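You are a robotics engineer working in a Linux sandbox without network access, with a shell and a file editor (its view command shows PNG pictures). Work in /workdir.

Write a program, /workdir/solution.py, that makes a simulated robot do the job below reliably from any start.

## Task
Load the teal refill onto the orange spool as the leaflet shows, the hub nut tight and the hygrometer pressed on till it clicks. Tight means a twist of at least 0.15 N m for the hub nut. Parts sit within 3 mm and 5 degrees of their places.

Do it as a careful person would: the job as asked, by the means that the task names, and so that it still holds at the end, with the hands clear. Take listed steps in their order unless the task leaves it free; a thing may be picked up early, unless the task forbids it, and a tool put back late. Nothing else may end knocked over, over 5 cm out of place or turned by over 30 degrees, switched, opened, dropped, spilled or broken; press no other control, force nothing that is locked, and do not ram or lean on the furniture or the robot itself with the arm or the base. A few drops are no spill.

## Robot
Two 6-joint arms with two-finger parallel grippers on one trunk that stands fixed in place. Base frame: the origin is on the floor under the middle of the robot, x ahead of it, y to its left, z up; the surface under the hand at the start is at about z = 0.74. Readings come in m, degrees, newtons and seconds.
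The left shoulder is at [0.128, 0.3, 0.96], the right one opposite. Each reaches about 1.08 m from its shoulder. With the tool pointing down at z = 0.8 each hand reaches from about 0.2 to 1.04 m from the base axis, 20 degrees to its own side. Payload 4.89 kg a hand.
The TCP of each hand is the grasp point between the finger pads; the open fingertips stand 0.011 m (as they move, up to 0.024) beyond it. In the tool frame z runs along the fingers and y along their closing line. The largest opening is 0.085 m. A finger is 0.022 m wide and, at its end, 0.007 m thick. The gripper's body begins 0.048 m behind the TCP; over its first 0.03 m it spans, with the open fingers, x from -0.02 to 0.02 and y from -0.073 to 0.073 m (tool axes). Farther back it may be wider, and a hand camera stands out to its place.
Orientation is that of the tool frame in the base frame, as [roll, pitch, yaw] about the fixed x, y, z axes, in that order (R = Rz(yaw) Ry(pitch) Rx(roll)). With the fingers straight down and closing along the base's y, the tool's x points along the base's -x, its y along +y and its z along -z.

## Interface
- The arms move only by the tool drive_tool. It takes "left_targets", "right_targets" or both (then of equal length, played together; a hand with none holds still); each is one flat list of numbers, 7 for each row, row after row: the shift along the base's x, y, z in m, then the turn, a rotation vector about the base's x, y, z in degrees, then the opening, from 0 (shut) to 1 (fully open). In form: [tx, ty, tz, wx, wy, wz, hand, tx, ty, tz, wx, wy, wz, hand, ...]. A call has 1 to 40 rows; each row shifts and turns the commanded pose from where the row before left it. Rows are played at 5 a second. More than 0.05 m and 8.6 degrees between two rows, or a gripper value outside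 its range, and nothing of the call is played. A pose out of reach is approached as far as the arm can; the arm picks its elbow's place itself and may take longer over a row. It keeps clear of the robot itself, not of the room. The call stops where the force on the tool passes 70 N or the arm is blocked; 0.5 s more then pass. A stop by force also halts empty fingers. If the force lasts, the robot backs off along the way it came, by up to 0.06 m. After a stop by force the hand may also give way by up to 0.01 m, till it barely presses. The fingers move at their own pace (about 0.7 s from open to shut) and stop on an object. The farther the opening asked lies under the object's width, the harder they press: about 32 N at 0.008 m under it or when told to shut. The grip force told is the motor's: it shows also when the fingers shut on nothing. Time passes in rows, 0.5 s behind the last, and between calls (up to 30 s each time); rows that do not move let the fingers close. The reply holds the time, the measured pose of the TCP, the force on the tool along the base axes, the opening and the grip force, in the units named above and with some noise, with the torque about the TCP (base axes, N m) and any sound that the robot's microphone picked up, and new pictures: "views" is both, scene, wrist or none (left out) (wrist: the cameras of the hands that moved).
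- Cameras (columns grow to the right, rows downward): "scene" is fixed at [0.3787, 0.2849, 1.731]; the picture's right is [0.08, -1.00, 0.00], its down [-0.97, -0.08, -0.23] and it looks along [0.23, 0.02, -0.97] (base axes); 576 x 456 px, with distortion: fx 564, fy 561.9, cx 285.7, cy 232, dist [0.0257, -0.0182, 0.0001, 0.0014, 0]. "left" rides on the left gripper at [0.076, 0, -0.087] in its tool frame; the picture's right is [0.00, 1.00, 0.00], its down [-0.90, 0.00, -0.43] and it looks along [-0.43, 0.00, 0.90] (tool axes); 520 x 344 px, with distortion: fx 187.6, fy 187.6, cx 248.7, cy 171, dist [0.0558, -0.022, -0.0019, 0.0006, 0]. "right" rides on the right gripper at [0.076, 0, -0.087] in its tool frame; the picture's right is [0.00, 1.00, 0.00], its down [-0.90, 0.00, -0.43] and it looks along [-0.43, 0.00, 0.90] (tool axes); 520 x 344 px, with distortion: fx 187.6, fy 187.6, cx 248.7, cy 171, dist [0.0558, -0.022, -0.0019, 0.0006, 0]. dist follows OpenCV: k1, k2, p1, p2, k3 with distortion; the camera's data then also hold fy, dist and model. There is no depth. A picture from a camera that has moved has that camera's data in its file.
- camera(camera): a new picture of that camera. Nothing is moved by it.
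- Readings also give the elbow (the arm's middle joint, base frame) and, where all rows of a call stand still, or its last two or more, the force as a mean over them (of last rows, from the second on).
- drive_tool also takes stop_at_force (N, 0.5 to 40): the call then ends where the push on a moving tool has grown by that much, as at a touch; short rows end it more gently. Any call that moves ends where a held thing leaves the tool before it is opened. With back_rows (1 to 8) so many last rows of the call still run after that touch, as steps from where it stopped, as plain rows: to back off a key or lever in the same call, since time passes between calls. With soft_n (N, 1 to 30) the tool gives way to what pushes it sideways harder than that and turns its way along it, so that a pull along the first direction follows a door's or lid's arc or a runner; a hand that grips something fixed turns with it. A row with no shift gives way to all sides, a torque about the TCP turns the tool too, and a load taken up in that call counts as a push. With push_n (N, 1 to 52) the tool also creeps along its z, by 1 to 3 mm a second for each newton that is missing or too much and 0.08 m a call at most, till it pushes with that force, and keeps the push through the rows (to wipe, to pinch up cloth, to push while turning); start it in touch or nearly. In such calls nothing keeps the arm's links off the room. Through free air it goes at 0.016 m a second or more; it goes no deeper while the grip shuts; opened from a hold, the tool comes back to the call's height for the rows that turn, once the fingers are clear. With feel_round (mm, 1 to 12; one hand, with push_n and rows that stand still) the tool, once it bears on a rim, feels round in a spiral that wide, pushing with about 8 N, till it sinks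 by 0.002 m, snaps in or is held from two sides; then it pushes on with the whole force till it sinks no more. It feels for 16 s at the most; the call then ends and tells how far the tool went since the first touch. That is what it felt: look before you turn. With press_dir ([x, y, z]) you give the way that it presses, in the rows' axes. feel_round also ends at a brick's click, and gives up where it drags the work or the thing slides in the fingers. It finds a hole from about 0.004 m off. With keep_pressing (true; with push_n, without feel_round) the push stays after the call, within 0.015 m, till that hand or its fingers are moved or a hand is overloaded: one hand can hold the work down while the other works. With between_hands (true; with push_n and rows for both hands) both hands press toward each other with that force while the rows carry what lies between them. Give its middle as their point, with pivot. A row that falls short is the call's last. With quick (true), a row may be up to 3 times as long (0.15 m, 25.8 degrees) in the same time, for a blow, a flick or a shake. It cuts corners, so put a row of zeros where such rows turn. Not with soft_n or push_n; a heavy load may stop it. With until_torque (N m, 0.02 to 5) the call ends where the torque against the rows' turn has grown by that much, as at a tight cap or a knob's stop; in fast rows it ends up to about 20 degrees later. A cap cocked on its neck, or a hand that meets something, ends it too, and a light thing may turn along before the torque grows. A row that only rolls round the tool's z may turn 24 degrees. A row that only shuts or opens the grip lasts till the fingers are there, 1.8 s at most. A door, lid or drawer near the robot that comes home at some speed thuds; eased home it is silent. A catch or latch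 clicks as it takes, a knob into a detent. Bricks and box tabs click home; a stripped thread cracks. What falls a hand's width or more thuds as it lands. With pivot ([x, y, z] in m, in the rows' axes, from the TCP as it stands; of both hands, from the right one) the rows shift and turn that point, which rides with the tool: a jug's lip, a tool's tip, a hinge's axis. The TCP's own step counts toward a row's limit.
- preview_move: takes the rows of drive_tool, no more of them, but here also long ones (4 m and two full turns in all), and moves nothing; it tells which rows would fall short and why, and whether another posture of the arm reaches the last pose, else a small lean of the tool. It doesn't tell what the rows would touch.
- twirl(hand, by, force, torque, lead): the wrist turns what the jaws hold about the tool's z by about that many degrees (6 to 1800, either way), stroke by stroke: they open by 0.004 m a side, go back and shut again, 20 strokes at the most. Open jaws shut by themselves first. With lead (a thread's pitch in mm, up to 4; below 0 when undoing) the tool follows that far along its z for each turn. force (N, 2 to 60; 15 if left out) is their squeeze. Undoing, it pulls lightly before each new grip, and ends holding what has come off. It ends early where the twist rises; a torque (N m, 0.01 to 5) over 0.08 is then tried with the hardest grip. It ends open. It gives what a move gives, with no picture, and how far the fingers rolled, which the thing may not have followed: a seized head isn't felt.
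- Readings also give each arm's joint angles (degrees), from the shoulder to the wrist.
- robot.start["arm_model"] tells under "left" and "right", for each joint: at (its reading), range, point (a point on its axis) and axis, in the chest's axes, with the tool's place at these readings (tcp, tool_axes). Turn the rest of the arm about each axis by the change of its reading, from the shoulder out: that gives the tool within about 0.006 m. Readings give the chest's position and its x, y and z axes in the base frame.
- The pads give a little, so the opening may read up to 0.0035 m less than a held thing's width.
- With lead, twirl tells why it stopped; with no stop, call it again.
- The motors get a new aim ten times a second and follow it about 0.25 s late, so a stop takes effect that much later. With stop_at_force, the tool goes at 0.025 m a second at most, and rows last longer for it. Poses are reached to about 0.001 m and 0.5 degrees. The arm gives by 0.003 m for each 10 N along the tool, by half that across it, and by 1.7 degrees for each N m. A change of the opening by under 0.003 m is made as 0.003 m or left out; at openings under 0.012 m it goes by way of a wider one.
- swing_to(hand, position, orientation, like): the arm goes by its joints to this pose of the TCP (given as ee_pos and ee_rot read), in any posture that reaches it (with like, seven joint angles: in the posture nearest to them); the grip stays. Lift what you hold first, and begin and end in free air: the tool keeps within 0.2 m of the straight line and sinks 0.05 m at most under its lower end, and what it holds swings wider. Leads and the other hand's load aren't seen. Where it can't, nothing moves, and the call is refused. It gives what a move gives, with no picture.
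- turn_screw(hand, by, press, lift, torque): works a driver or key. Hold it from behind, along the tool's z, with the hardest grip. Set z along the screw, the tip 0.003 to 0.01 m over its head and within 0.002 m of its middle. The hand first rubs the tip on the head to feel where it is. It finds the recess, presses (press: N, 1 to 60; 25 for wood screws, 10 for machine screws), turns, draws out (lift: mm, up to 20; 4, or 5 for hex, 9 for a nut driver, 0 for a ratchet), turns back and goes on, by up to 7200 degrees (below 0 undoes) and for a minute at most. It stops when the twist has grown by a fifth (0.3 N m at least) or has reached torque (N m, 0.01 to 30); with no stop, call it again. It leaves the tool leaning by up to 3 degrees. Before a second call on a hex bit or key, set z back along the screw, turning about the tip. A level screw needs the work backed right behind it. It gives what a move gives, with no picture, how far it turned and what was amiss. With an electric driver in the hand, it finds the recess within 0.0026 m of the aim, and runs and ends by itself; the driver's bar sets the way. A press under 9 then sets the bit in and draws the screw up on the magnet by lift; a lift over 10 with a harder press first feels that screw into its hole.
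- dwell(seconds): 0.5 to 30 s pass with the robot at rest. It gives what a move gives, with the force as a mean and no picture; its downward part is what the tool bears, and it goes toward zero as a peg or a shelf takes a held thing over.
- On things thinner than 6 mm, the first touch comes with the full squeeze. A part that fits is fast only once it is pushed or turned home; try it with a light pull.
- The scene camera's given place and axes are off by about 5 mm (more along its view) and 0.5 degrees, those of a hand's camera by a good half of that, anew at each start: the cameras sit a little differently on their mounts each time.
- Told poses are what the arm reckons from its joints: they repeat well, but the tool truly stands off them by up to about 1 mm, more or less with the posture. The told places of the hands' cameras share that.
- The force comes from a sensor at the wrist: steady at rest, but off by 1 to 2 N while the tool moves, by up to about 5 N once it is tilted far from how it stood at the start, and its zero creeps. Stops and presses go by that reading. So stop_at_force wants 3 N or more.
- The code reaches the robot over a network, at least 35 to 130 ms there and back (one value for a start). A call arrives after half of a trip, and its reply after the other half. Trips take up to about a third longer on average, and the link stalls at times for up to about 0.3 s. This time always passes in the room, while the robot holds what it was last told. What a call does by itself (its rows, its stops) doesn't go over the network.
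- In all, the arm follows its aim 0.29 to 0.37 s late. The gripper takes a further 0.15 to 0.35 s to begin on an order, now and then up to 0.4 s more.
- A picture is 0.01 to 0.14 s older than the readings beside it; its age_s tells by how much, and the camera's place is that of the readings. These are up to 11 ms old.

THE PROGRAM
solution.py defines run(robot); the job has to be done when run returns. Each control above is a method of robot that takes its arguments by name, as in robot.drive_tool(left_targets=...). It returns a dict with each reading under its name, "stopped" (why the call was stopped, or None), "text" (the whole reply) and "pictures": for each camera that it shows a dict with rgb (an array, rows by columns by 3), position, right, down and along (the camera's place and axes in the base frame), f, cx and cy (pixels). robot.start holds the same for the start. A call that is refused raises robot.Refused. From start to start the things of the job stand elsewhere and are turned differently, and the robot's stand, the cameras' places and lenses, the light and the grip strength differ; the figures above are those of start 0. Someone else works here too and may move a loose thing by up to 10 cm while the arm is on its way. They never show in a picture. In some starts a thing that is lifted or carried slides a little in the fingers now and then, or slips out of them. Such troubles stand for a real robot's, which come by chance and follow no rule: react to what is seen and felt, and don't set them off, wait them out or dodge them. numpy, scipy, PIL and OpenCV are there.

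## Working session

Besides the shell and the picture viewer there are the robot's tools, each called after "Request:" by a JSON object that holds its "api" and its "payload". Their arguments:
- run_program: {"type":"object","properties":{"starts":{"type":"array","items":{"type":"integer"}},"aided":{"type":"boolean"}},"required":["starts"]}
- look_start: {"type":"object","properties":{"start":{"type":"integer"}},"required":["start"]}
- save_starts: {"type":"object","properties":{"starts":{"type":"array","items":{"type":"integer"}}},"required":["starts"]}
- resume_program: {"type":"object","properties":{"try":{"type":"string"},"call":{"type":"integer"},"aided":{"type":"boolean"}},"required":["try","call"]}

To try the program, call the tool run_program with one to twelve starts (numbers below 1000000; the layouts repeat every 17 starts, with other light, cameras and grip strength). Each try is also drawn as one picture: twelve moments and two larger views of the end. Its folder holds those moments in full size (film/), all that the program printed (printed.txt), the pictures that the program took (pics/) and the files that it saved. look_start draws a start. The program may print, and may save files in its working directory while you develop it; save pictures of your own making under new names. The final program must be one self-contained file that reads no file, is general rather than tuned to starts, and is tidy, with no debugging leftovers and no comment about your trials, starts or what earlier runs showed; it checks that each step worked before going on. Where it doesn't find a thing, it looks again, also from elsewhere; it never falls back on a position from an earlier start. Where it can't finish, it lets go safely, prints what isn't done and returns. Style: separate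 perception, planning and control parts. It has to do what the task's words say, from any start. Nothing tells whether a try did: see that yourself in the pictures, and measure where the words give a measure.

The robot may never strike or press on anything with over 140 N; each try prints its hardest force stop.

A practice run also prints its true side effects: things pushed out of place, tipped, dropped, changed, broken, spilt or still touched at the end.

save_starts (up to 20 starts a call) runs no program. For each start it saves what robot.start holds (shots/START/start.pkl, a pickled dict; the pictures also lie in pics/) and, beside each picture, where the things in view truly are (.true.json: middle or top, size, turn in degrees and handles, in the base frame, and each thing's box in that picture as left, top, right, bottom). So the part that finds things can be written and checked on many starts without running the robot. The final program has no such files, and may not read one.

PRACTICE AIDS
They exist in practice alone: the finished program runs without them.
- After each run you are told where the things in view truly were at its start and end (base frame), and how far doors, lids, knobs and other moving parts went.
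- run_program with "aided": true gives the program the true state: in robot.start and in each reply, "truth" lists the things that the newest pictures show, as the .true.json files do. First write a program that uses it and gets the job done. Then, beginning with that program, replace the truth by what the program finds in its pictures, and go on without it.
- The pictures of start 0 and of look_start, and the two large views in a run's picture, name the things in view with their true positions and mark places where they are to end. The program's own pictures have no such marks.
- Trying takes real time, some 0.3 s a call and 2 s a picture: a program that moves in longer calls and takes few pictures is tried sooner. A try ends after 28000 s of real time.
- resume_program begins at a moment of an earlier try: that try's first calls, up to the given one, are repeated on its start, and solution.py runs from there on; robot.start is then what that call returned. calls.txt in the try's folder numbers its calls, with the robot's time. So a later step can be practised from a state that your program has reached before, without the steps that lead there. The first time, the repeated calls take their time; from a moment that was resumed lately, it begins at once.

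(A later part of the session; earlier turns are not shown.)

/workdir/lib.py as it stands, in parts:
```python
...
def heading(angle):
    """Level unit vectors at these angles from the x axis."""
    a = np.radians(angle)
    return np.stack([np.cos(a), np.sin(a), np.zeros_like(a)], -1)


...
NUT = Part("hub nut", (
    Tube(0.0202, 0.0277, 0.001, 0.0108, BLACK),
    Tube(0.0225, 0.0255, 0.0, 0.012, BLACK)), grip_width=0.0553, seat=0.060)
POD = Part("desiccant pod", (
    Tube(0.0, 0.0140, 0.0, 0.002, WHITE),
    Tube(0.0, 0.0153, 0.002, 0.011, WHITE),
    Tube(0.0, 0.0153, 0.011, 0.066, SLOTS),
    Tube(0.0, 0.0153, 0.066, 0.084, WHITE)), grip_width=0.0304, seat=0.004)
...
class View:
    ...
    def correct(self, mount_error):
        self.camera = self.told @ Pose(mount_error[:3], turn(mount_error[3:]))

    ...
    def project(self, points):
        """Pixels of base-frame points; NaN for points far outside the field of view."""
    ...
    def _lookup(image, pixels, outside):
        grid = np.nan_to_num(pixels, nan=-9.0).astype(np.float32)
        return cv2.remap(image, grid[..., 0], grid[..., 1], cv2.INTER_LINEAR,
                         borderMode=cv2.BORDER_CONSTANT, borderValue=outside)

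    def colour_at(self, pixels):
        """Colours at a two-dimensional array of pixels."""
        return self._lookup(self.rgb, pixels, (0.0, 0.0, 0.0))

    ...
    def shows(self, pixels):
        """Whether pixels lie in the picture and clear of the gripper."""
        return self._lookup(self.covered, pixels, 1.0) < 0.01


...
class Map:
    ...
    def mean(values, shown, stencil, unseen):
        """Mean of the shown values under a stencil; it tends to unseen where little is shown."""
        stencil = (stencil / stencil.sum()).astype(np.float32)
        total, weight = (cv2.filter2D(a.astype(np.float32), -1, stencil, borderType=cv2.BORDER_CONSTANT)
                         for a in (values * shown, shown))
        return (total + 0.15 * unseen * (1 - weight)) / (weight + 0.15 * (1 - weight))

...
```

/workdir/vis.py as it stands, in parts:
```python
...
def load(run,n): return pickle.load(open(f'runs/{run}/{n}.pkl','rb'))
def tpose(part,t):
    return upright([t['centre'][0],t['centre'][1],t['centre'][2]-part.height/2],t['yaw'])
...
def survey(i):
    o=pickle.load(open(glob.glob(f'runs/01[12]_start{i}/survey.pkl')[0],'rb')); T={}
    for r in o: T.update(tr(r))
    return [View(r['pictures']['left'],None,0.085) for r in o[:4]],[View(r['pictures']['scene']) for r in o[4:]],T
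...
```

View /workdir/v/a.png

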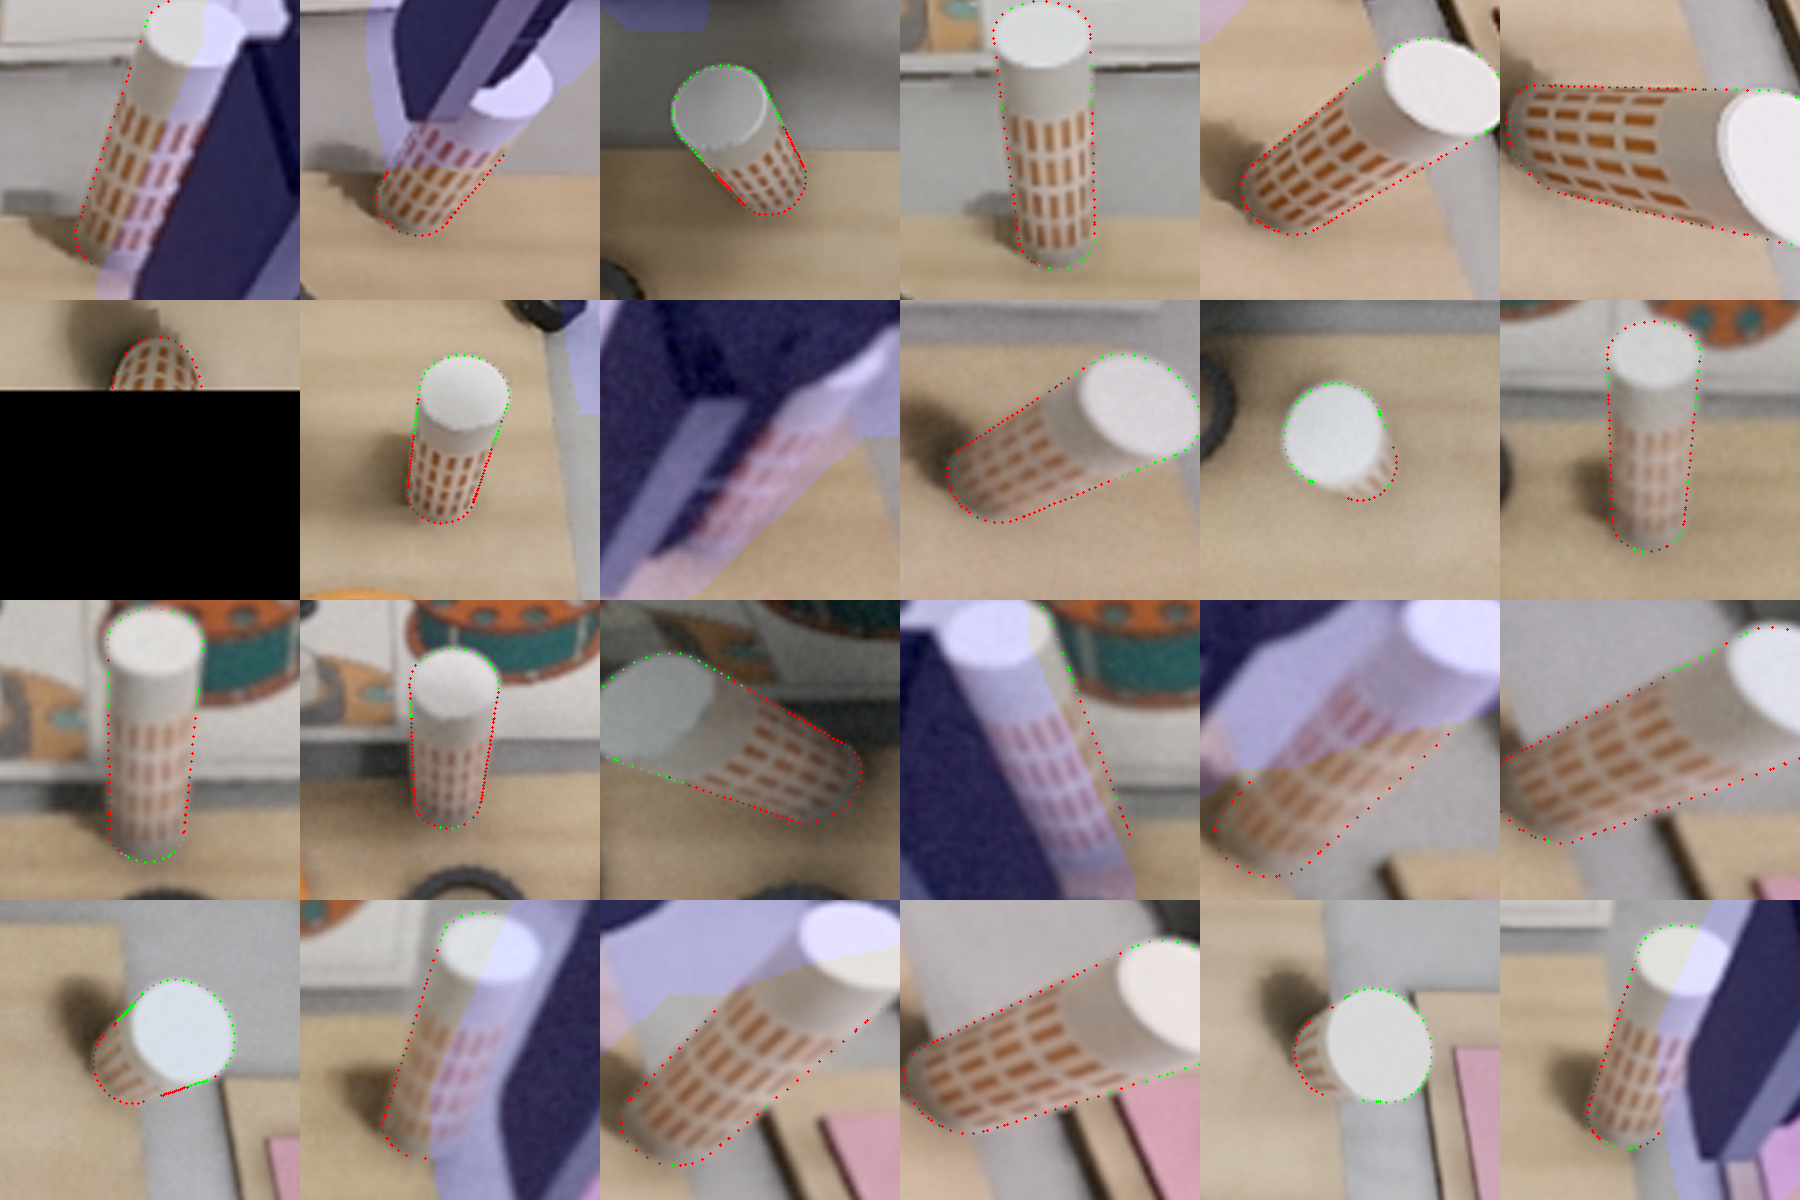

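```bash
cd /workdir && cat > t12.py <<'E'
from vis import *
M=pickle.load(open('v/mounts.pkl','rb'))
for i in range(17,34):
    w,s,T=survey(i)
    if T[POD.name]['tilt']: continue
    P=tpose(POD,T[POD.name]); out=f'{i} '
    for v in w[1:]:
        v.correct(M[i]); d=v.camera.p-P.p; a0=np.degrees(np.arctan2(d[1],d[0]))
        z,a=np.meshgrid(np.linspace(0.018,0.058,10),np.linspace(-40,40,10),indexing='ij')
        px=v.project(P.p+0.0152*heading(a+a0)+z[...,None]*Z)
        if v.shows(px).mean()<0.9: continue
        rgb=cv2.GaussianBlur(v.rgb,(0,0),0.6); warmth=(rgb[...,0]-rgb[...,2])/(rgb[...,0]+rgb[...,2]+16); win=np.ones((9,9),np.uint8)
        mk=cv2.morphologyEx(np.maximum(warmth,0),cv2.MORPH_TOPHAT,win); gp=cv2.morphologyEx(warmth,cv2.MORPH_BLACKHAT,win)*(warmth<.25)
        f=np.sqrt(cv2.GaussianBlur(mk,(0,0),2.5)*cv2.GaussianBlur(gp,(0,0),2.5))
        c=np.log(v.colour_at(px).mean((0,1))+8); bp=v.project(np.array([[T[NUT.name]['centre'][0]-0.07+k*0.002,T[NUT.name]['centre'][1],0.749] for k in range(10)]))[None]
        cb=np.log(v.colour_at(bp).mean((0,1))+8)
        out+=f"| v{90-np.degrees(np.arctan2(d[2]-.04,np.hypot(*d[:2]))):.0f} f{v._lookup(f,px,0).mean():.3f} r{c[0]-c[1]:.2f} y{c[1]-c[2]:.2f} b{np.exp(c[0]):.0f} (f{v._lookup(f,bp,0).mean():.3f} r{cb[0]-cb[1]:.2f} y{cb[1]-cb[2]:.2f})"
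    print(out)
E
python3 t12.py
```

```text
18 | v24 f0.066 r0.23 y0.17 b127 (f0.002 r0.14 y0.24)| v51 f0.072 r0.22 y0.18 b146 (f0.002 r0.20 y0.34)
19 | v36 f0.142 r0.31 y0.27 b123 (f0.002 r0.15 y0.15)| v29 f0.055 r0.27 y0.21 b129 (f0.000 r0.20 y0.37)
20 | v45 f0.066 r0.28 y0.22 b110 (f0.002 r0.15 y0.16)| v15 f0.022 r0.18 y0.14 b125 (f0.003 r0.13 y0.27)| v50 f0.038 r0.23 y0.16 b131 (f0.001 r0.21 y0.37)
21 | v27 f0.032 r0.24 y0.17 b119 (f0.002 r0.16 y0.17)| v23 f0.040 r0.19 y0.12 b146 (f0.002 r0.13 y0.22)| v45 f0.031 r0.19 y0.14 b154 (f0.002 r0.20 y0.36)
22 | v37 f0.042 r0.28 y0.19 b117 (f0.004 r0.17 y0.19)| v11 f0.014 r0.14 y0.11 b166 (f0.005 r0.13 y0.24)| v45 f0.027 r0.19 y0.13 b143 (f0.003 r0.19 y0.31)
23 | v43 f0.061 r0.26 y0.18 b122 (f0.002 r0.16 y0.16)| v19 f0.025 r0.17 y0.11 b164 (f0.002 r0.13 y0.20)| v50 f0.043 r0.19 y0.14 b159 (f0.005 r0.16 y0.30)
24 | v33 f0.024 r0.22 y0.13 b117 (f0.003 r0.15 y0.21)| v38 f0.055 r0.21 y0.15 b84 (f0.003 r0.14 y0.24)
26 | v45 f0.082 r0.33 y0.24 b119 (f0.002 r0.18 y0.17)| v9 f0.014 r0.15 y0.14 b134 (f0.002 r0.13 y0.22)| v45 f0.038 r0.23 y0.15 b149 (f0.003 r0.20 y0.33)
27 | v53 f0.082 r0.25 y0.15 b104 (f0.003 r0.19 y0.23)| v28 f0.051 r0.18 y0.14 b101 (f0.004 r0.13 y0.24)
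28 | v41 f0.055 r0.27 y0.17 b117 (f0.002 r0.18 y0.18)| v20 f0.028 r0.16 y0.09 b159 (f0.003 r0.13 y0.24)| v51 f0.045 r0.20 y0.15 b141 (f0.001 r0.20 y0.36)
29 | v46 f0.079 r0.26 y0.22 b142 (f0.001 r0.15 y0.16)| v18 f0.042 r0.16 y0.14 b156 (f0.002 r0.11 y0.20)| v50 f0.064 r0.18 y0.17 b163 (f0.004 r0.16 y0.37)
30 | v44 f0.069 r0.30 y0.23 b109 (f0.003 r0.20 y0.22)| v9 f0.014 r0.17 y0.18 b122 (f0.004 r0.14 y0.24)| v46 f0.042 r0.21 y0.16 b141 (f0.004 r0.21 y0.33)
31 | v48 f0.076 r0.26 y0.20 b135 (f0.000 r0.00 y0.00)| v24 f0.034 r0.16 y0.12 b147 (f0.000 r0.00 y0.00)| v53 f0.047 r0.19 y0.15 b162 (f0.001 r0.17 y0.25)
32 | v48 f0.055 r0.27 y0.20 b125 (f0.003 r0.15 y0.17)| v16 f0.028 r0.20 y0.20 b127 (f0.004 r0.13 y0.25)
33 | v45 f0.062 r0.30 y0.21 b137 (f0.002 r0.17 y0.17)| v12 f0.026 r0.20 y0.19 b128 (f0.001 r0.12 y0.19)
```

```bash
cd /workdir; ls; wc -l src/*.py; cat build.sh; cat src/a_geometry.py
```

```text
base.py
build.sh
dev.py
ex.py
last.sh
lib.py
pics
runs
shots
solution.py
src
start0
t1.py
t10.py
t11.py
t12.py
t2.py
t3.py
t4.py
t5.py
t6.py
t7.py
t8.py
t9.py
v
vis.py
  233 src/a_geometry.py
  123 src/b_view.py
  228 src/c_fit.py
  206 src/d_find.py
  134 src/e_plan.py
   69 src/f_control.py
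    7 src/z_dev.py
 1000 total
#!/bin/bash
cd /workdir; cat src/*.py > lib.py
if [ "$1" = final ]; then grep -v '#DEV' lib.py > solution.py; elif [ -n "$1" ]; then cat lib.py $1 > solution.py; else cp lib.py solution.py; fi
"""Load the filament refill onto the two-part spool, as its leaflet shows.

Order of work: refill onto the lower half, upper half on top, hub nut screwed
tight, desiccant pod into the hub, hygrometer clicked onto the pod.

The file has five parts: geometry and part models, perception, planning,
control, and the job itself. Units are metres, degrees, newtons and seconds.
"""
import functools
import itertools
from dataclasses import dataclass, field

import cv2
import numpy as np
from scipy import ndimage
from scipy.spatial.transform import Rotation

# =============================================================================
# Geometry and part models
# =============================================================================

X, Y, Z = np.eye(3)
TOOL_DOWN = np.diag([-1.0, 1.0, -1.0])
TABLE_Z = 0.74
BOARD_SIZE = np.array([0.30, 0.41])
BOARD_THICKNESS = 0.009
MAX_OPENING = 0.085
FINGER_WIDTH = 0.022


def unit(v):
    v = np.asarray(v, float)
    return v / np.maximum(np.linalg.norm(v, axis=-1, keepdims=True), 1e-12)


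def turn(vector):
    """Rotation matrix of a rotation vector in degrees."""
    return Rotation.from_rotvec(np.asarray(vector, float), degrees=True).as_matrix()


def turn_vector(matrix):
    return Rotation.from_matrix(matrix).as_rotvec(degrees=True)


def angle_between(a, b):
    return float(np.degrees(np.arctan2(np.linalg.norm(np.cross(a, b)), np.dot(a, b))))


def swing(a, b):
    """Rotation vector of the shortest turn that takes direction a to b."""
    axis = np.cross(a, b)
    if np.linalg.norm(axis) < 1e-9:
        axis = np.cross(a, X if abs(a[0]) < 0.9 else Y)
    return unit(axis) * angle_between(a, b)


def wrap(angle, period=360.0):
    return (angle + period / 2) % period - period / 2


def heading(angle):
    """Level unit vectors at these angles from the x axis."""
    a = np.radians(angle)
    return np.stack([np.cos(a), np.sin(a), np.zeros_like(a)], -1)


@dataclass
class Pose:
    p: np.ndarray
    R: np.ndarray = field(default_factory=lambda: np.eye(3))

    def __matmul__(self, other):
        return Pose(self.p + self.R @ other.p, self.R @ other.R)

    def inverse(self):
        return Pose(-self.R.T @ self.p, self.R.T)

    def apply(self, points):
        return np.asarray(points) @ self.R.T + self.p

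    def shifted(self, shift):
        return Pose(self.p + shift, self.R)

    def turned(self, vector, about=None):
        about = self.p if about is None else about
        R = turn(vector)
        return Pose(about + R @ (self.p - about), R @ self.R)

    @property
    def axis(self):
        return self.R[:, 2]

    @property
    def tilt(self):
        return angle_between(self.axis, Z)

    @property
    def yaw(self):
        x = turn(swing(self.axis, Z)) @ self.R[:, 0]
        return float(np.degrees(np.arctan2(x[1], x[0])))


def upright(position, yaw=0.0):
    return Pose(np.array(position, float), turn(Z * yaw))


AIR, ORANGE, TEAL, CARD, BLACK, WHITE, SLOTS, DISPLAY, WOOD = range(9)

HOLE_COUNT = 10
HOLE_CIRCLE = 0.0552
HOLE_RADIUS = 0.0093
DISPLAY_BOX = (-0.0125, 0.0125, -0.0071, 0.0071)


@dataclass(frozen=True)
class Tube:
    """A piece of a round part: radii and heights in the part's own frame."""
    inner: float
    outer: float
    low: float
    high: float
    material: int
    holes: bool = False
    display: bool = False


@dataclass(frozen=True)
class Part:
    """A round part; its frame lies in the middle of its foot, z along its axis."""
    name: str
    tubes: tuple
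    grip_width: float
    seat: float

    @property
    def radius(self):
        return max(t.outer for t in self.tubes)

    @property
    def height(self):
        return max(t.high for t in self.tubes)

    def centre(self, pose):
        return pose.apply([0.0, 0.0, self.height / 2])

    def lowest(self, pose):
        """Height of the part's lowest point."""
        rise, slope = pose.axis[2], np.hypot(*pose.axis[:2])
        return pose.p[2] + min(min(t.low * rise, t.high * rise) - t.outer * slope for t in self.tubes)

    def distance(self, pose, points):
        """How far the nearest of these points is from the part."""
        local = (points - pose.p) @ pose.R
        radius, height = np.hypot(local[:, 0], local[:, 1]), local[:, 2]
        return min(np.hypot(np.maximum(np.maximum(t.inner - radius, radius - t.outer), 0),
                            np.maximum(np.maximum(t.low - height, height - t.high), 0)).min() for t in self.tubes)


LOWER = Part("lower spool half", (
    Tube(0.0, 0.0699, 0.0, 0.004, ORANGE, holes=True),
    Tube(0.034, 0.038, 0.004, 0.009, ORANGE),
    Tube(0.0165, 0.0198, 0.004, 0.071, ORANGE)), grip_width=0.040, seat=0.0)
REFILL = Part("filament refill", (
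    Tube(0.0424, 0.0617, 0.001, 0.0397, TEAL),
    Tube(0.0398, 0.0424, 0.0, 0.0397, CARD)), grip_width=0.0232, seat=0.004)
UPPER = Part("upper spool half", (
    Tube(0.034, 0.038, 0.0, 0.006, ORANGE),
    Tube(0.0205, 0.0700, 0.006, 0.0087, ORANGE, holes=True),
    Tube(0.0205, 0.027, 0.0087, 0.021, ORANGE)), grip_width=0.054, seat=0.039)
NUT = Part("hub nut", (
    Tube(0.0202, 0.0277, 0.001, 0.0108, BLACK),
    Tube(0.0225, 0.0255, 0.0, 0.012, BLACK)), grip_width=0.0553, seat=0.060)
POD = Part("desiccant pod", (
    Tube(0.0, 0.0140, 0.0, 0.002, WHITE),
    Tube(0.0, 0.0153, 0.002, 0.011, WHITE),
    Tube(0.0, 0.0153, 0.011, 0.066, SLOTS),
    Tube(0.0, 0.0153, 0.066, 0.084, WHITE)), grip_width=0.0304, seat=0.004)
HYGROMETER = Part("hygrometer", (
    Tube(0.0, 0.0194, 0.0003, 0.0142, BLACK),
    Tube(0.0, 0.0184, 0.0142, 0.0157, BLACK, display=True)), grip_width=0.0389, seat=0.082)
PARTS = (LOWER, REFILL, UPPER, NUT, POD, HYGROMETER)

CAMERA_MOUNT = Pose(np.array([0.0764, 0.0, -0.0873]), turn(Y * -25.49) @ turn(Z * 90.0))


def fingertip_reach(width):
    """How far the fingertips stand beyond the TCP at this opening."""
    return float(np.sqrt(0.05715 ** 2 - (width / 2 - 0.005) ** 2) - 0.0322)


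@functools.lru_cache(maxsize=None)
def _gripper_blocks(millimetres):
    def block(half_x, outline, spacing):
        corners = np.array(outline + outline[:1])
        rim = np.concatenate([np.linspace(a, b, int(np.linalg.norm(b - a) / spacing) + 1, endpoint=False)
                              for a, b in zip(corners, corners[1:])])
        return np.concatenate([np.c_[np.full(len(rim), x), rim] for x in np.linspace(-half_x, half_x, 5)])

    face, tip = millimetres / 2000, fingertip_reach(millimetres / 1000)
    finger = [(face, tip), (face + 0.007, tip), (face + 0.015, tip - 0.038), (face, tip - 0.038)]
    knuckle = [(face, tip - 0.036), (face + 0.016, tip - 0.036), (face + 0.031, tip - 0.047),
               (face + 0.031, tip - 0.056), (face, tip - 0.052)]
    linkage = [(face + 0.001, tip - 0.041), (face + 0.031, tip - 0.050), (0.068, -0.088),
               (0.030, -0.100), (0.004, -0.086)]
    body = [(-0.044, -0.066), (0.044, -0.066), (0.044, -0.150), (-0.044, -0.150)]
    left = [block(0.011, finger, 0.004), block(0.014, knuckle, 0.004), block(0.020, linkage, 0.01)]
    return [*left, *(points * [1, -1, 1] for points in left), block(0.038, body, 0.01)]


def gripper_blocks(width):
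    """The gripper as convex blocks, each given by points on its surface in the tool frame."""
    return _gripper_blocks(int(round(np.clip(width, 0.0, MAX_OPENING) * 1000)))


def tool_pose(position, yaw=0.0, lean=np.zeros(3)):
    """The tool pointing down, turned about the vertical by yaw, then leant by a rotation vector."""
    return Pose(np.array(position, float), turn(lean) @ turn(Z * yaw) @ TOOL_DOWN)


def tool_angles(tool):
    """Yaw and lean of a tool pose, as tool_pose takes them."""
    return Pose(tool.p, tool.R @ TOOL_DOWN).yaw, swing(Z, -tool.axis)


def tool_path(start, goal, step, turn_step=8.0):
    """Poses after start up to goal. The yaw never passes 180 degrees, where the wrist's range ends."""
    (yaw0, lean0), (yaw1, lean1) = tool_angles(start), tool_angles(goal)
    angle = abs(yaw1 - yaw0) + np.linalg.norm(lean1 - lean0)
    count = max(1, int(np.ceil(max(np.linalg.norm(goal.p - start.p) / step, angle / turn_step))))
    return [tool_pose(start.p + s * (goal.p - start.p), yaw0 + s * (yaw1 - yaw0), lean0 + s * (lean1 - lean0))
            for s in np.arange(1, count + 1) / count]
```

```bash
cd /workdir; cat src/b_view.py src/c_fit.py
```

```text
# =============================================================================
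# Perception: pictures
# =============================================================================

def ramp(value, low, high):
    return np.clip((value - low) / (high - low), 0.0, 1.0)


def likeness(material, rgb):
    """How well white-balanced colours (board brightness about 150) suit a material, 0 to 1."""
    log = np.log(np.maximum(rgb, 0.0) + 8.0)
    red, yellow = log[..., 0] - log[..., 1], log[..., 1] - log[..., 2]
    bright = rgb.max(-1)
    if material == ORANGE:
        glaring = ramp(red - 0.5 * yellow, 0.06, 0.14) * ramp(bright, 150.0, 185.0)
        return np.maximum(ramp(red, 0.24, 0.42), glaring) * ramp(yellow, -0.05, 0.10)
    if material == TEAL:
        return ramp(-red, 0.12, 0.40)
    if material == CARD:
        return ramp(red, -0.15, 0.10)
    if material == BLACK:
        warm = np.maximum(log[..., 0] - log[..., 2], 0.0)
        return ramp(-bright * (1 + 2 * warm), -120.0, -65.0)
    if material == DISPLAY:
        return ramp(bright, 45.0, 80.0) * ramp(-red, -0.14, -0.06)
    if material == WOOD:
        return (ramp(red, 0.04, 0.10) * ramp(-red, -0.36, -0.26) * ramp(yellow, 0.10, 0.18)
                * ramp(bright, 25.0, 45.0))
    return ramp(bright, 40.0, 80.0) * ramp(-np.abs(red + yellow), -0.34, -0.18)


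def plausibility(material, rgb):
    """As likeness, but allowing for the grey glare on black parts."""
    suits = likeness(material, rgb)
    return np.maximum(suits, 0.55 * likeness(WHITE, rgb)) if material == BLACK else suits


class View:
    """One picture with its camera. A hand camera's view also knows the tool and its fingers."""

    def __init__(self, picture, mount_error=None, finger_width=None):
        axes = np.array([picture["right"], picture["down"], picture["along"]], float).T
        self.told = Pose(np.array(picture["position"], float), Rotation.from_matrix(axes).as_matrix())
        self.correct(np.zeros(6) if mount_error is None else mount_error)
        self.focal = np.array([picture["f"], picture.get("fy", picture["f"])], float)
        self.middle = np.array([picture["cx"], picture["cy"]], float)
        self.distortion = np.array(picture.get("dist", np.zeros(5)), float)
        self.rgb = self._balanced(np.asarray(picture["rgb"], np.float32)[..., :3])
        self.covered = np.zeros(self.rgb.shape[:2], np.float32)
        self.tool = None
        if finger_width is not None:
            self.tool = self.told @ CAMERA_MOUNT.inverse()
            self._cover_gripper(finger_width, 2 if mount_error is not None else 6)

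    def correct(self, mount_error):
        self.camera = self.told @ Pose(mount_error[:3], turn(mount_error[3:]))

    @staticmethod
    def _balanced(rgb):
        sample = cv2.blur(rgb, (5, 5))[::4, ::4].reshape(-1, 3)
        sample = sample[sample.min(1) > 40]
        log = np.log(sample + 8.0)
        grey = sample[log.max(1) - log.min(1) < 0.2]
        if len(grey) < 200:
            return rgb
        cast = np.median(grey / grey.mean(1, keepdims=True), 0)
        level = np.clip(185.0 / np.percentile(sample.max(1), 90), 0.7, 1.5)
        return (rgb * (level / cast)).astype(np.float32)

    def _cover_gripper(self, width, margin):
        for points in gripper_blocks(width):
            pixels = self.project(self.tool.apply(points))
            pixels = pixels[np.isfinite(pixels).all(1)]
            if len(pixels) > 2:
                cv2.fillConvexPoly(self.covered, cv2.convexHull(np.round(pixels).astype(np.int32)), 1.0)
        self.covered = cv2.dilate(self.covered, np.ones((2 * margin + 1,) * 2, np.uint8))

    def project(self, points):
        """Pixels of base-frame points; NaN for points far outside the field of view."""
        local = (np.asarray(points) - self.camera.p) @ self.camera.R
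        depth = np.where(local[..., 2] > 0.005, local[..., 2], np.nan)
        x, y = local[..., 0] / depth, local[..., 1] / depth
        k1, k2, p1, p2, k3 = self.distortion
        r2 = x * x + y * y
        r2 = np.where(r2 < 3.2, r2, np.nan)
        radial = 1 + r2 * (k1 + r2 * (k2 + r2 * k3))
        bent = np.stack([x * radial + 2 * p1 * x * y + p2 * (r2 + 2 * x * x),
                         y * radial + p1 * (r2 + 2 * y * y) + 2 * p2 * x * y], -1)
        return bent * self.focal + self.middle

    def pixel_size(self, point):
        return float(np.linalg.norm(point - self.camera.p) / self.focal[0])

    @staticmethod
    def _lookup(image, pixels, outside):
        grid = np.nan_to_num(pixels, nan=-9.0).astype(np.float32)
        return cv2.remap(image, grid[..., 0], grid[..., 1], cv2.INTER_LINEAR,
                         borderMode=cv2.BORDER_CONSTANT, borderValue=outside)

    def colour_at(self, pixels):
        """Colours at a two-dimensional array of pixels."""
        return self._lookup(self.rgb, pixels, (0.0, 0.0, 0.0))

    def _slots(self):
        """Where thin orange marks alternate with white, as on the pod."""
        rgb = cv2.GaussianBlur(self.rgb, (0, 0), 0.6)
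        warmth = (rgb[..., 0] - rgb[..., 2]) / (rgb[..., 0] + rgb[..., 2] + 16)
        window = np.ones((9, 9), np.uint8)
        marks = cv2.morphologyEx(np.maximum(warmth, 0), cv2.MORPH_TOPHAT, window) * (rgb[..., 1] > rgb[..., 2])
        gaps = cv2.morphologyEx(warmth, cv2.MORPH_BLACKHAT, window) * (warmth < 0.25)
        lit = rgb.max(-1) > 45
        marks, gaps = (cv2.GaussianBlur(np.minimum(a, 0.2) * lit, (0, 0), 2.5) for a in (marks, gaps))
        return ramp(np.sqrt(marks * gaps), 0.018, 0.05).astype(np.float32)

    def material_at(self, material, pixels, judge=likeness):
        return self._lookup(self._slots, pixels, 0.0) if material == SLOTS else judge(material, self.colour_at(pixels))

    def shows(self, pixels):
        """Whether pixels lie in the picture and clear of the gripper."""
        return self._lookup(self.covered, pixels, 1.0) < 0.01


# =============================================================================
# Perception: fitting part models to the edges in a picture
# =============================================================================

def _in_hole(points):
    radius = np.hypot(points[:, 0], points[:, 1])
    angle = np.radians(wrap(np.degrees(np.arctan2(points[:, 1], points[:, 0])), 360 / HOLE_COUNT))
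    return radius ** 2 + HOLE_CIRCLE ** 2 - 2 * radius * HOLE_CIRCLE * np.cos(angle) < HOLE_RADIUS ** 2


def _hit_tube(tube, origin, rays):
    """Distance at which each ray meets a tube (inf where it misses), and the material there."""
    with np.errstate(divide="ignore", invalid="ignore"):
        planes = (np.array([[tube.low], [tube.high]]) - origin[2]) / rays[:, 2]
        a = rays[:, 0] ** 2 + rays[:, 1] ** 2
        b = (rays[:, :2] @ origin[:2]) / a
        base = b * b - (origin[:2] @ origin[:2]) / a
        outer, inner = np.sqrt(base + tube.outer ** 2 / a), np.sqrt(base + tube.inner ** 2 / a)
        enter, leave = np.maximum(planes.min(0), -b - outer), np.minimum(planes.max(0), -b + outer)
        enter = np.where(np.abs(enter + b) < inner, inner - b, enter)
        hit = (enter < leave) & (enter > 0)
    first = origin + rays * np.where(hit, enter, 0.0)[:, None]
    if tube.holes:
        hit &= ~(_in_hole(first) & _in_hole(origin + rays * np.where(hit, leave, 0.0)[:, None]))
    material = np.full(len(rays), tube.material)
    if tube.display:
        x0, x1, y0, y1 = DISPLAY_BOX
        material[(first[:, 2] > tube.high - 1e-6) & (x0 < first[:, 0]) & (first[:, 0] < x1)
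                 & (y0 < first[:, 1]) & (first[:, 1] < y1)] = DISPLAY
    return np.where(hit, enter, np.inf), material


def cast_rays(origin, rays, bodies):
    """First hits of unit rays among (part, pose) bodies: distance, material and body number."""
    distance = np.full(len(rays), np.inf)
    material, owner = np.full(len(rays), AIR), np.full(len(rays), -1)
    for number, (part, pose) in enumerate(bodies):
        local_origin, local_rays = (origin - pose.p) @ pose.R, rays @ pose.R
        for tube in part.tubes:
            found, stuff = _hit_tube(tube, local_origin, local_rays)
            nearer = found < distance
            distance[nearer], material[nearer], owner[nearer] = found[nearer], stuff[nearer], number
    return distance, material, owner


def _outline(part, eye, spacing):
    """Points and tangents, in the part's frame, of all lines that may show as an edge."""
    pieces = []

    def circle(centre, radius, height):
        angles = np.linspace(0, 360, max(10, int(2 * np.pi * radius / spacing)), endpoint=False)
        pieces.append((centre + radius * heading(angles) + Z * height, heading(angles + 90)))

    def line(a, b):
        count = max(2, int(np.linalg.norm(b - a) / spacing))
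        share = (np.arange(count)[:, None] + 0.5) / count
        pieces.append((a + share * (b - a), np.tile(unit(b - a), (count, 1))))

    for tube in part.tubes:
        for height in (tube.low, tube.high):
            circle(np.zeros(3), tube.outer, height)
            if tube.inner > 0:
                circle(np.zeros(3), tube.inner, height)
            for centre in HOLE_CIRCLE * heading(np.arange(HOLE_COUNT) * 360 / HOLE_COUNT) if tube.holes else ():
                circle(centre, HOLE_RADIUS, height)
        away = np.hypot(eye[0], eye[1])
        if away > tube.outer and tube.high - tube.low > 2 * spacing:
            for side in (1, -1):
                angle = np.arctan2(eye[1], eye[0]) + side * np.arccos(tube.outer / away)
                foot = tube.outer * heading(np.degrees(angle))
                line(foot + Z * tube.low, foot + Z * tube.high)
        if tube.display:
            x0, x1, y0, y1 = DISPLAY_BOX
            corners = np.array([(x0, y0), (x1, y0), (x1, y1), (x0, y1), (x0, y0)])
            for a, b in zip(corners, corners[1:]):
                line(np.append(a, tube.high), np.append(b, tube.high))
    return np.concatenate([p for p, _ in pieces]), np.concatenate([t for _, t in pieces])


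@dataclass
class Edges:
    """Model edge points that a view should show, with the material on their two sides."""
    points: np.ndarray
    normals: np.ndarray
    inside: np.ndarray
    outside: np.ndarray


def visible_edges(view, part, pose, others):
    eye = view.camera.p
    size = view.pixel_size(part.centre(pose))
    points, tangents = _outline(part, (eye - pose.p) @ pose.R, size * (2.0 if part.radius < 0.04 else 3.0))
    points, tangents = pose.apply(points), tangents @ pose.R.T
    sight = points - eye
    distance = np.linalg.norm(sight, axis=1)
    across = unit(np.cross(sight, tangents)) * (distance / view.focal[0])[:, None]
    rays = np.concatenate([unit(sight + k * across) for k in (-1.8, -0.12, 0.12, 1.8)])
    depth, material, owner = (a.reshape(4, -1) for a in cast_rays(eye, rays, [(part, pose), *others]))
    material[material == SLOTS] = WHITE
    on_part = (owner == 0) & (np.abs(depth - distance) < 0.008)
    flip = ~on_part[1]
    keep = ((material[1] != material[2]) & (material[0] == material[1]) & (material[2] == material[3])
            & (on_part[1] | on_part[2]) & (depth[1:3].min(0) > distance - 0.008))
    pixels = view.project(points)
    along = unit(view.project(points + 1e-4 * tangents) - pixels)
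    normals = np.stack([along[:, 1], -along[:, 0]], 1)
    outward = view.project(points + np.where(flip[:, None], -across, across)) - pixels
    normals *= np.sign((normals * outward).sum(1))[:, None]
    keep &= np.isfinite(normals).all(1)
    keep &= view.shows(pixels[:, None] + np.array([[-1.5], [1.5]]) * normals[:, None]).all(1)
    inside, outside = np.where(flip, material[2], material[1]), np.where(flip, material[1], material[2])
    return Edges(points[keep], normals[keep], inside[keep], outside[keep])


def measure_edges(view, edges, reach):
    """Offset in pixels from each model edge to the best real edge within reach, and its strength."""
    steps = np.arange(-reach - 2.5, reach + 2.6, 0.5)
    pixels = view.project(edges.points)[:, None] + steps[:, None] * edges.normals[:, None]
    rgb, shown = view.colour_at(pixels), view.shows(pixels)
    smooth = ndimage.uniform_filter1d(rgb, 3, axis=1)
    near_in, near_out, far_in, far_out = smooth[:, 3:-7], smooth[:, 7:-3], smooth[:, 1:-9], smooth[:, 9:-1]
    change = np.log(np.maximum(near_out, 0) + 15) - np.log(np.maximum(near_in, 0) + 15)
    shade = change.mean(-1)
    contrast = np.sqrt(shade ** 2 + 3 * ((change - shade[..., None]) ** 2).sum(-1))
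    suits = np.zeros_like(contrast)
    for inside, outside in set(zip(edges.inside, edges.outside)):
        rows = (edges.inside == inside) & (edges.outside == outside)
        beyond = (1 - (0.45 if inside in (WHITE, BLACK) else 0.85) * likeness(inside, far_out[rows])
                  if outside == AIR else plausibility(outside, far_out[rows]))
        if inside == BLACK:
            beyond = beyond * ((shade[rows] > 0) | (change[rows, :, 0] - change[rows, :, 2] > 0.15))
        suits[rows] = plausibility(inside, far_in[rows]) * beyond
    offsets = steps[5:-5]
    suits *= shown[:, 3:-7] & shown[:, 7:-3]
    best = np.argmax(contrast / (contrast + 0.6) * suits / (1 + 0.7 * (offsets / reach) ** 2), 1)
    rows = np.arange(len(best))
    window = rgb[rows[:, None], best[:, None] + np.arange(1, 10)]
    step = window[:, -1] - window[:, 0]
    share = ((window - window[:, :1]) * step[:, None]).sum(-1) / ((step ** 2).sum(-1, keepdims=True) + 1e-6)
    exact = 2.0 - 0.5 * (np.clip(share, 0, 1).sum(1) - 0.5)
    strength = ramp(contrast[rows, best], 0.06, 0.25) * ramp(suits[rows, best], 0.15, 0.55)
    return offsets[best] + exact, strength


def edge_slopes(view, edges):
    """Pixels that each edge moves along its normal per metre of shift along x, y and z."""
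    pixels = view.project(edges.points)
    moves = [((view.project(edges.points + 1e-5 * axis) - pixels) * edges.normals).sum(1) for axis in (X, Y, Z)]
    return np.nan_to_num(np.stack(moves, 1) / 1e-5)


@dataclass
class Fit:
    pose: Pose
    quality: float
    count: int


@dataclass
class Belief:
    """Expected pose, with the spread of shifts and turns along the given axes."""
    pose: Pose
    shift: tuple
    turn: tuple
    axes: np.ndarray = field(default_factory=lambda: np.eye(3))

    def equations(self, part, pose):
        error = np.concatenate([(part.centre(self.pose) - part.centre(pose)) @ self.axes,
                                turn_vector(self.pose.R @ pose.R.T) @ self.axes])
        spread = np.array([*self.shift, *self.turn], float)
        return np.kron(np.eye(2), self.axes.T) / spread[:, None], error / spread


def resting(pose, height_spread=0.0003):
    return Belief(pose, (0.05, 0.05, height_spread), (0.1, 0.1, 500.0))


def loose(pose):
    return Belief(pose, (0.05, 0.05, 0.008), (12.0, 12.0, 500.0))


EDGE_NOISE = 0.9
MOUNT_SPREAD = np.array([0.004, 0.004, 0.004, 0.4, 0.4, 0.4])


def fit_part(views, part, belief, others=(), reaches=(6, 4, 3, 2, 1.5), start=None, mount_error=None):
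    """Fit a part's pose to its edges. A mount_error array, if given, is refined in place with it."""
    pose = belief.pose if start is None else start
    unknowns = 6 if mount_error is None else 12
    quality, count = 0.0, 0
    for reach in reaches:
        centre = part.centre(pose)
        slopes, offsets, strengths = [], [], []
        for view in views:
            edges = visible_edges(view, part, pose, others)
            if len(edges.points) == 0:
                continue
            offset, strength = measure_edges(view, edges, reach)
            slope = edge_slopes(view, edges)
            columns = [slope, np.radians(np.cross(edges.points - centre, slope))]
            if mount_error is not None:
                columns += [-slope @ view.camera.R,
                            -np.radians(np.cross(edges.points - view.camera.p, slope)) @ view.camera.R]
            slopes.append(np.hstack(columns))
            offsets.append(offset)
            strengths.append(strength)
        count = sum(map(len, offsets))
        if count < 12:
            return Fit(pose, 0.0, count)
        slope, offset, strength = map(np.concatenate, (slopes, offsets, strengths))
        prior, wanted = np.zeros((unknowns, unknowns)), np.zeros(unknowns)
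        prior[:6, :6], wanted[:6] = belief.equations(part, pose)
        if mount_error is not None:
            prior[6:, 6:], wanted[6:] = np.diag(1 / MOUNT_SPREAD), -mount_error / MOUNT_SPREAD
        change = np.zeros(unknowns)
        for scale in np.geomspace(reach, max(0.45, reach / 3), 5):
            weight = strength / (1 + ((offset - slope @ change) / scale) ** 2) ** 2 / max(EDGE_NOISE, scale) ** 2
            change = np.linalg.solve((slope.T * weight) @ slope + prior.T @ prior,
                                     (slope.T * weight) @ offset + prior.T @ wanted)
        pose = pose.turned(change[3:6], centre).shifted(change[:3])
        if mount_error is not None:
            mount_error += change[6:]
            for view in views:
                view.correct(mount_error)
        quality = float(np.mean(strength * np.exp(-((offset - slope @ change) / 0.9) ** 2)))
    return Fit(pose, quality, count)
```

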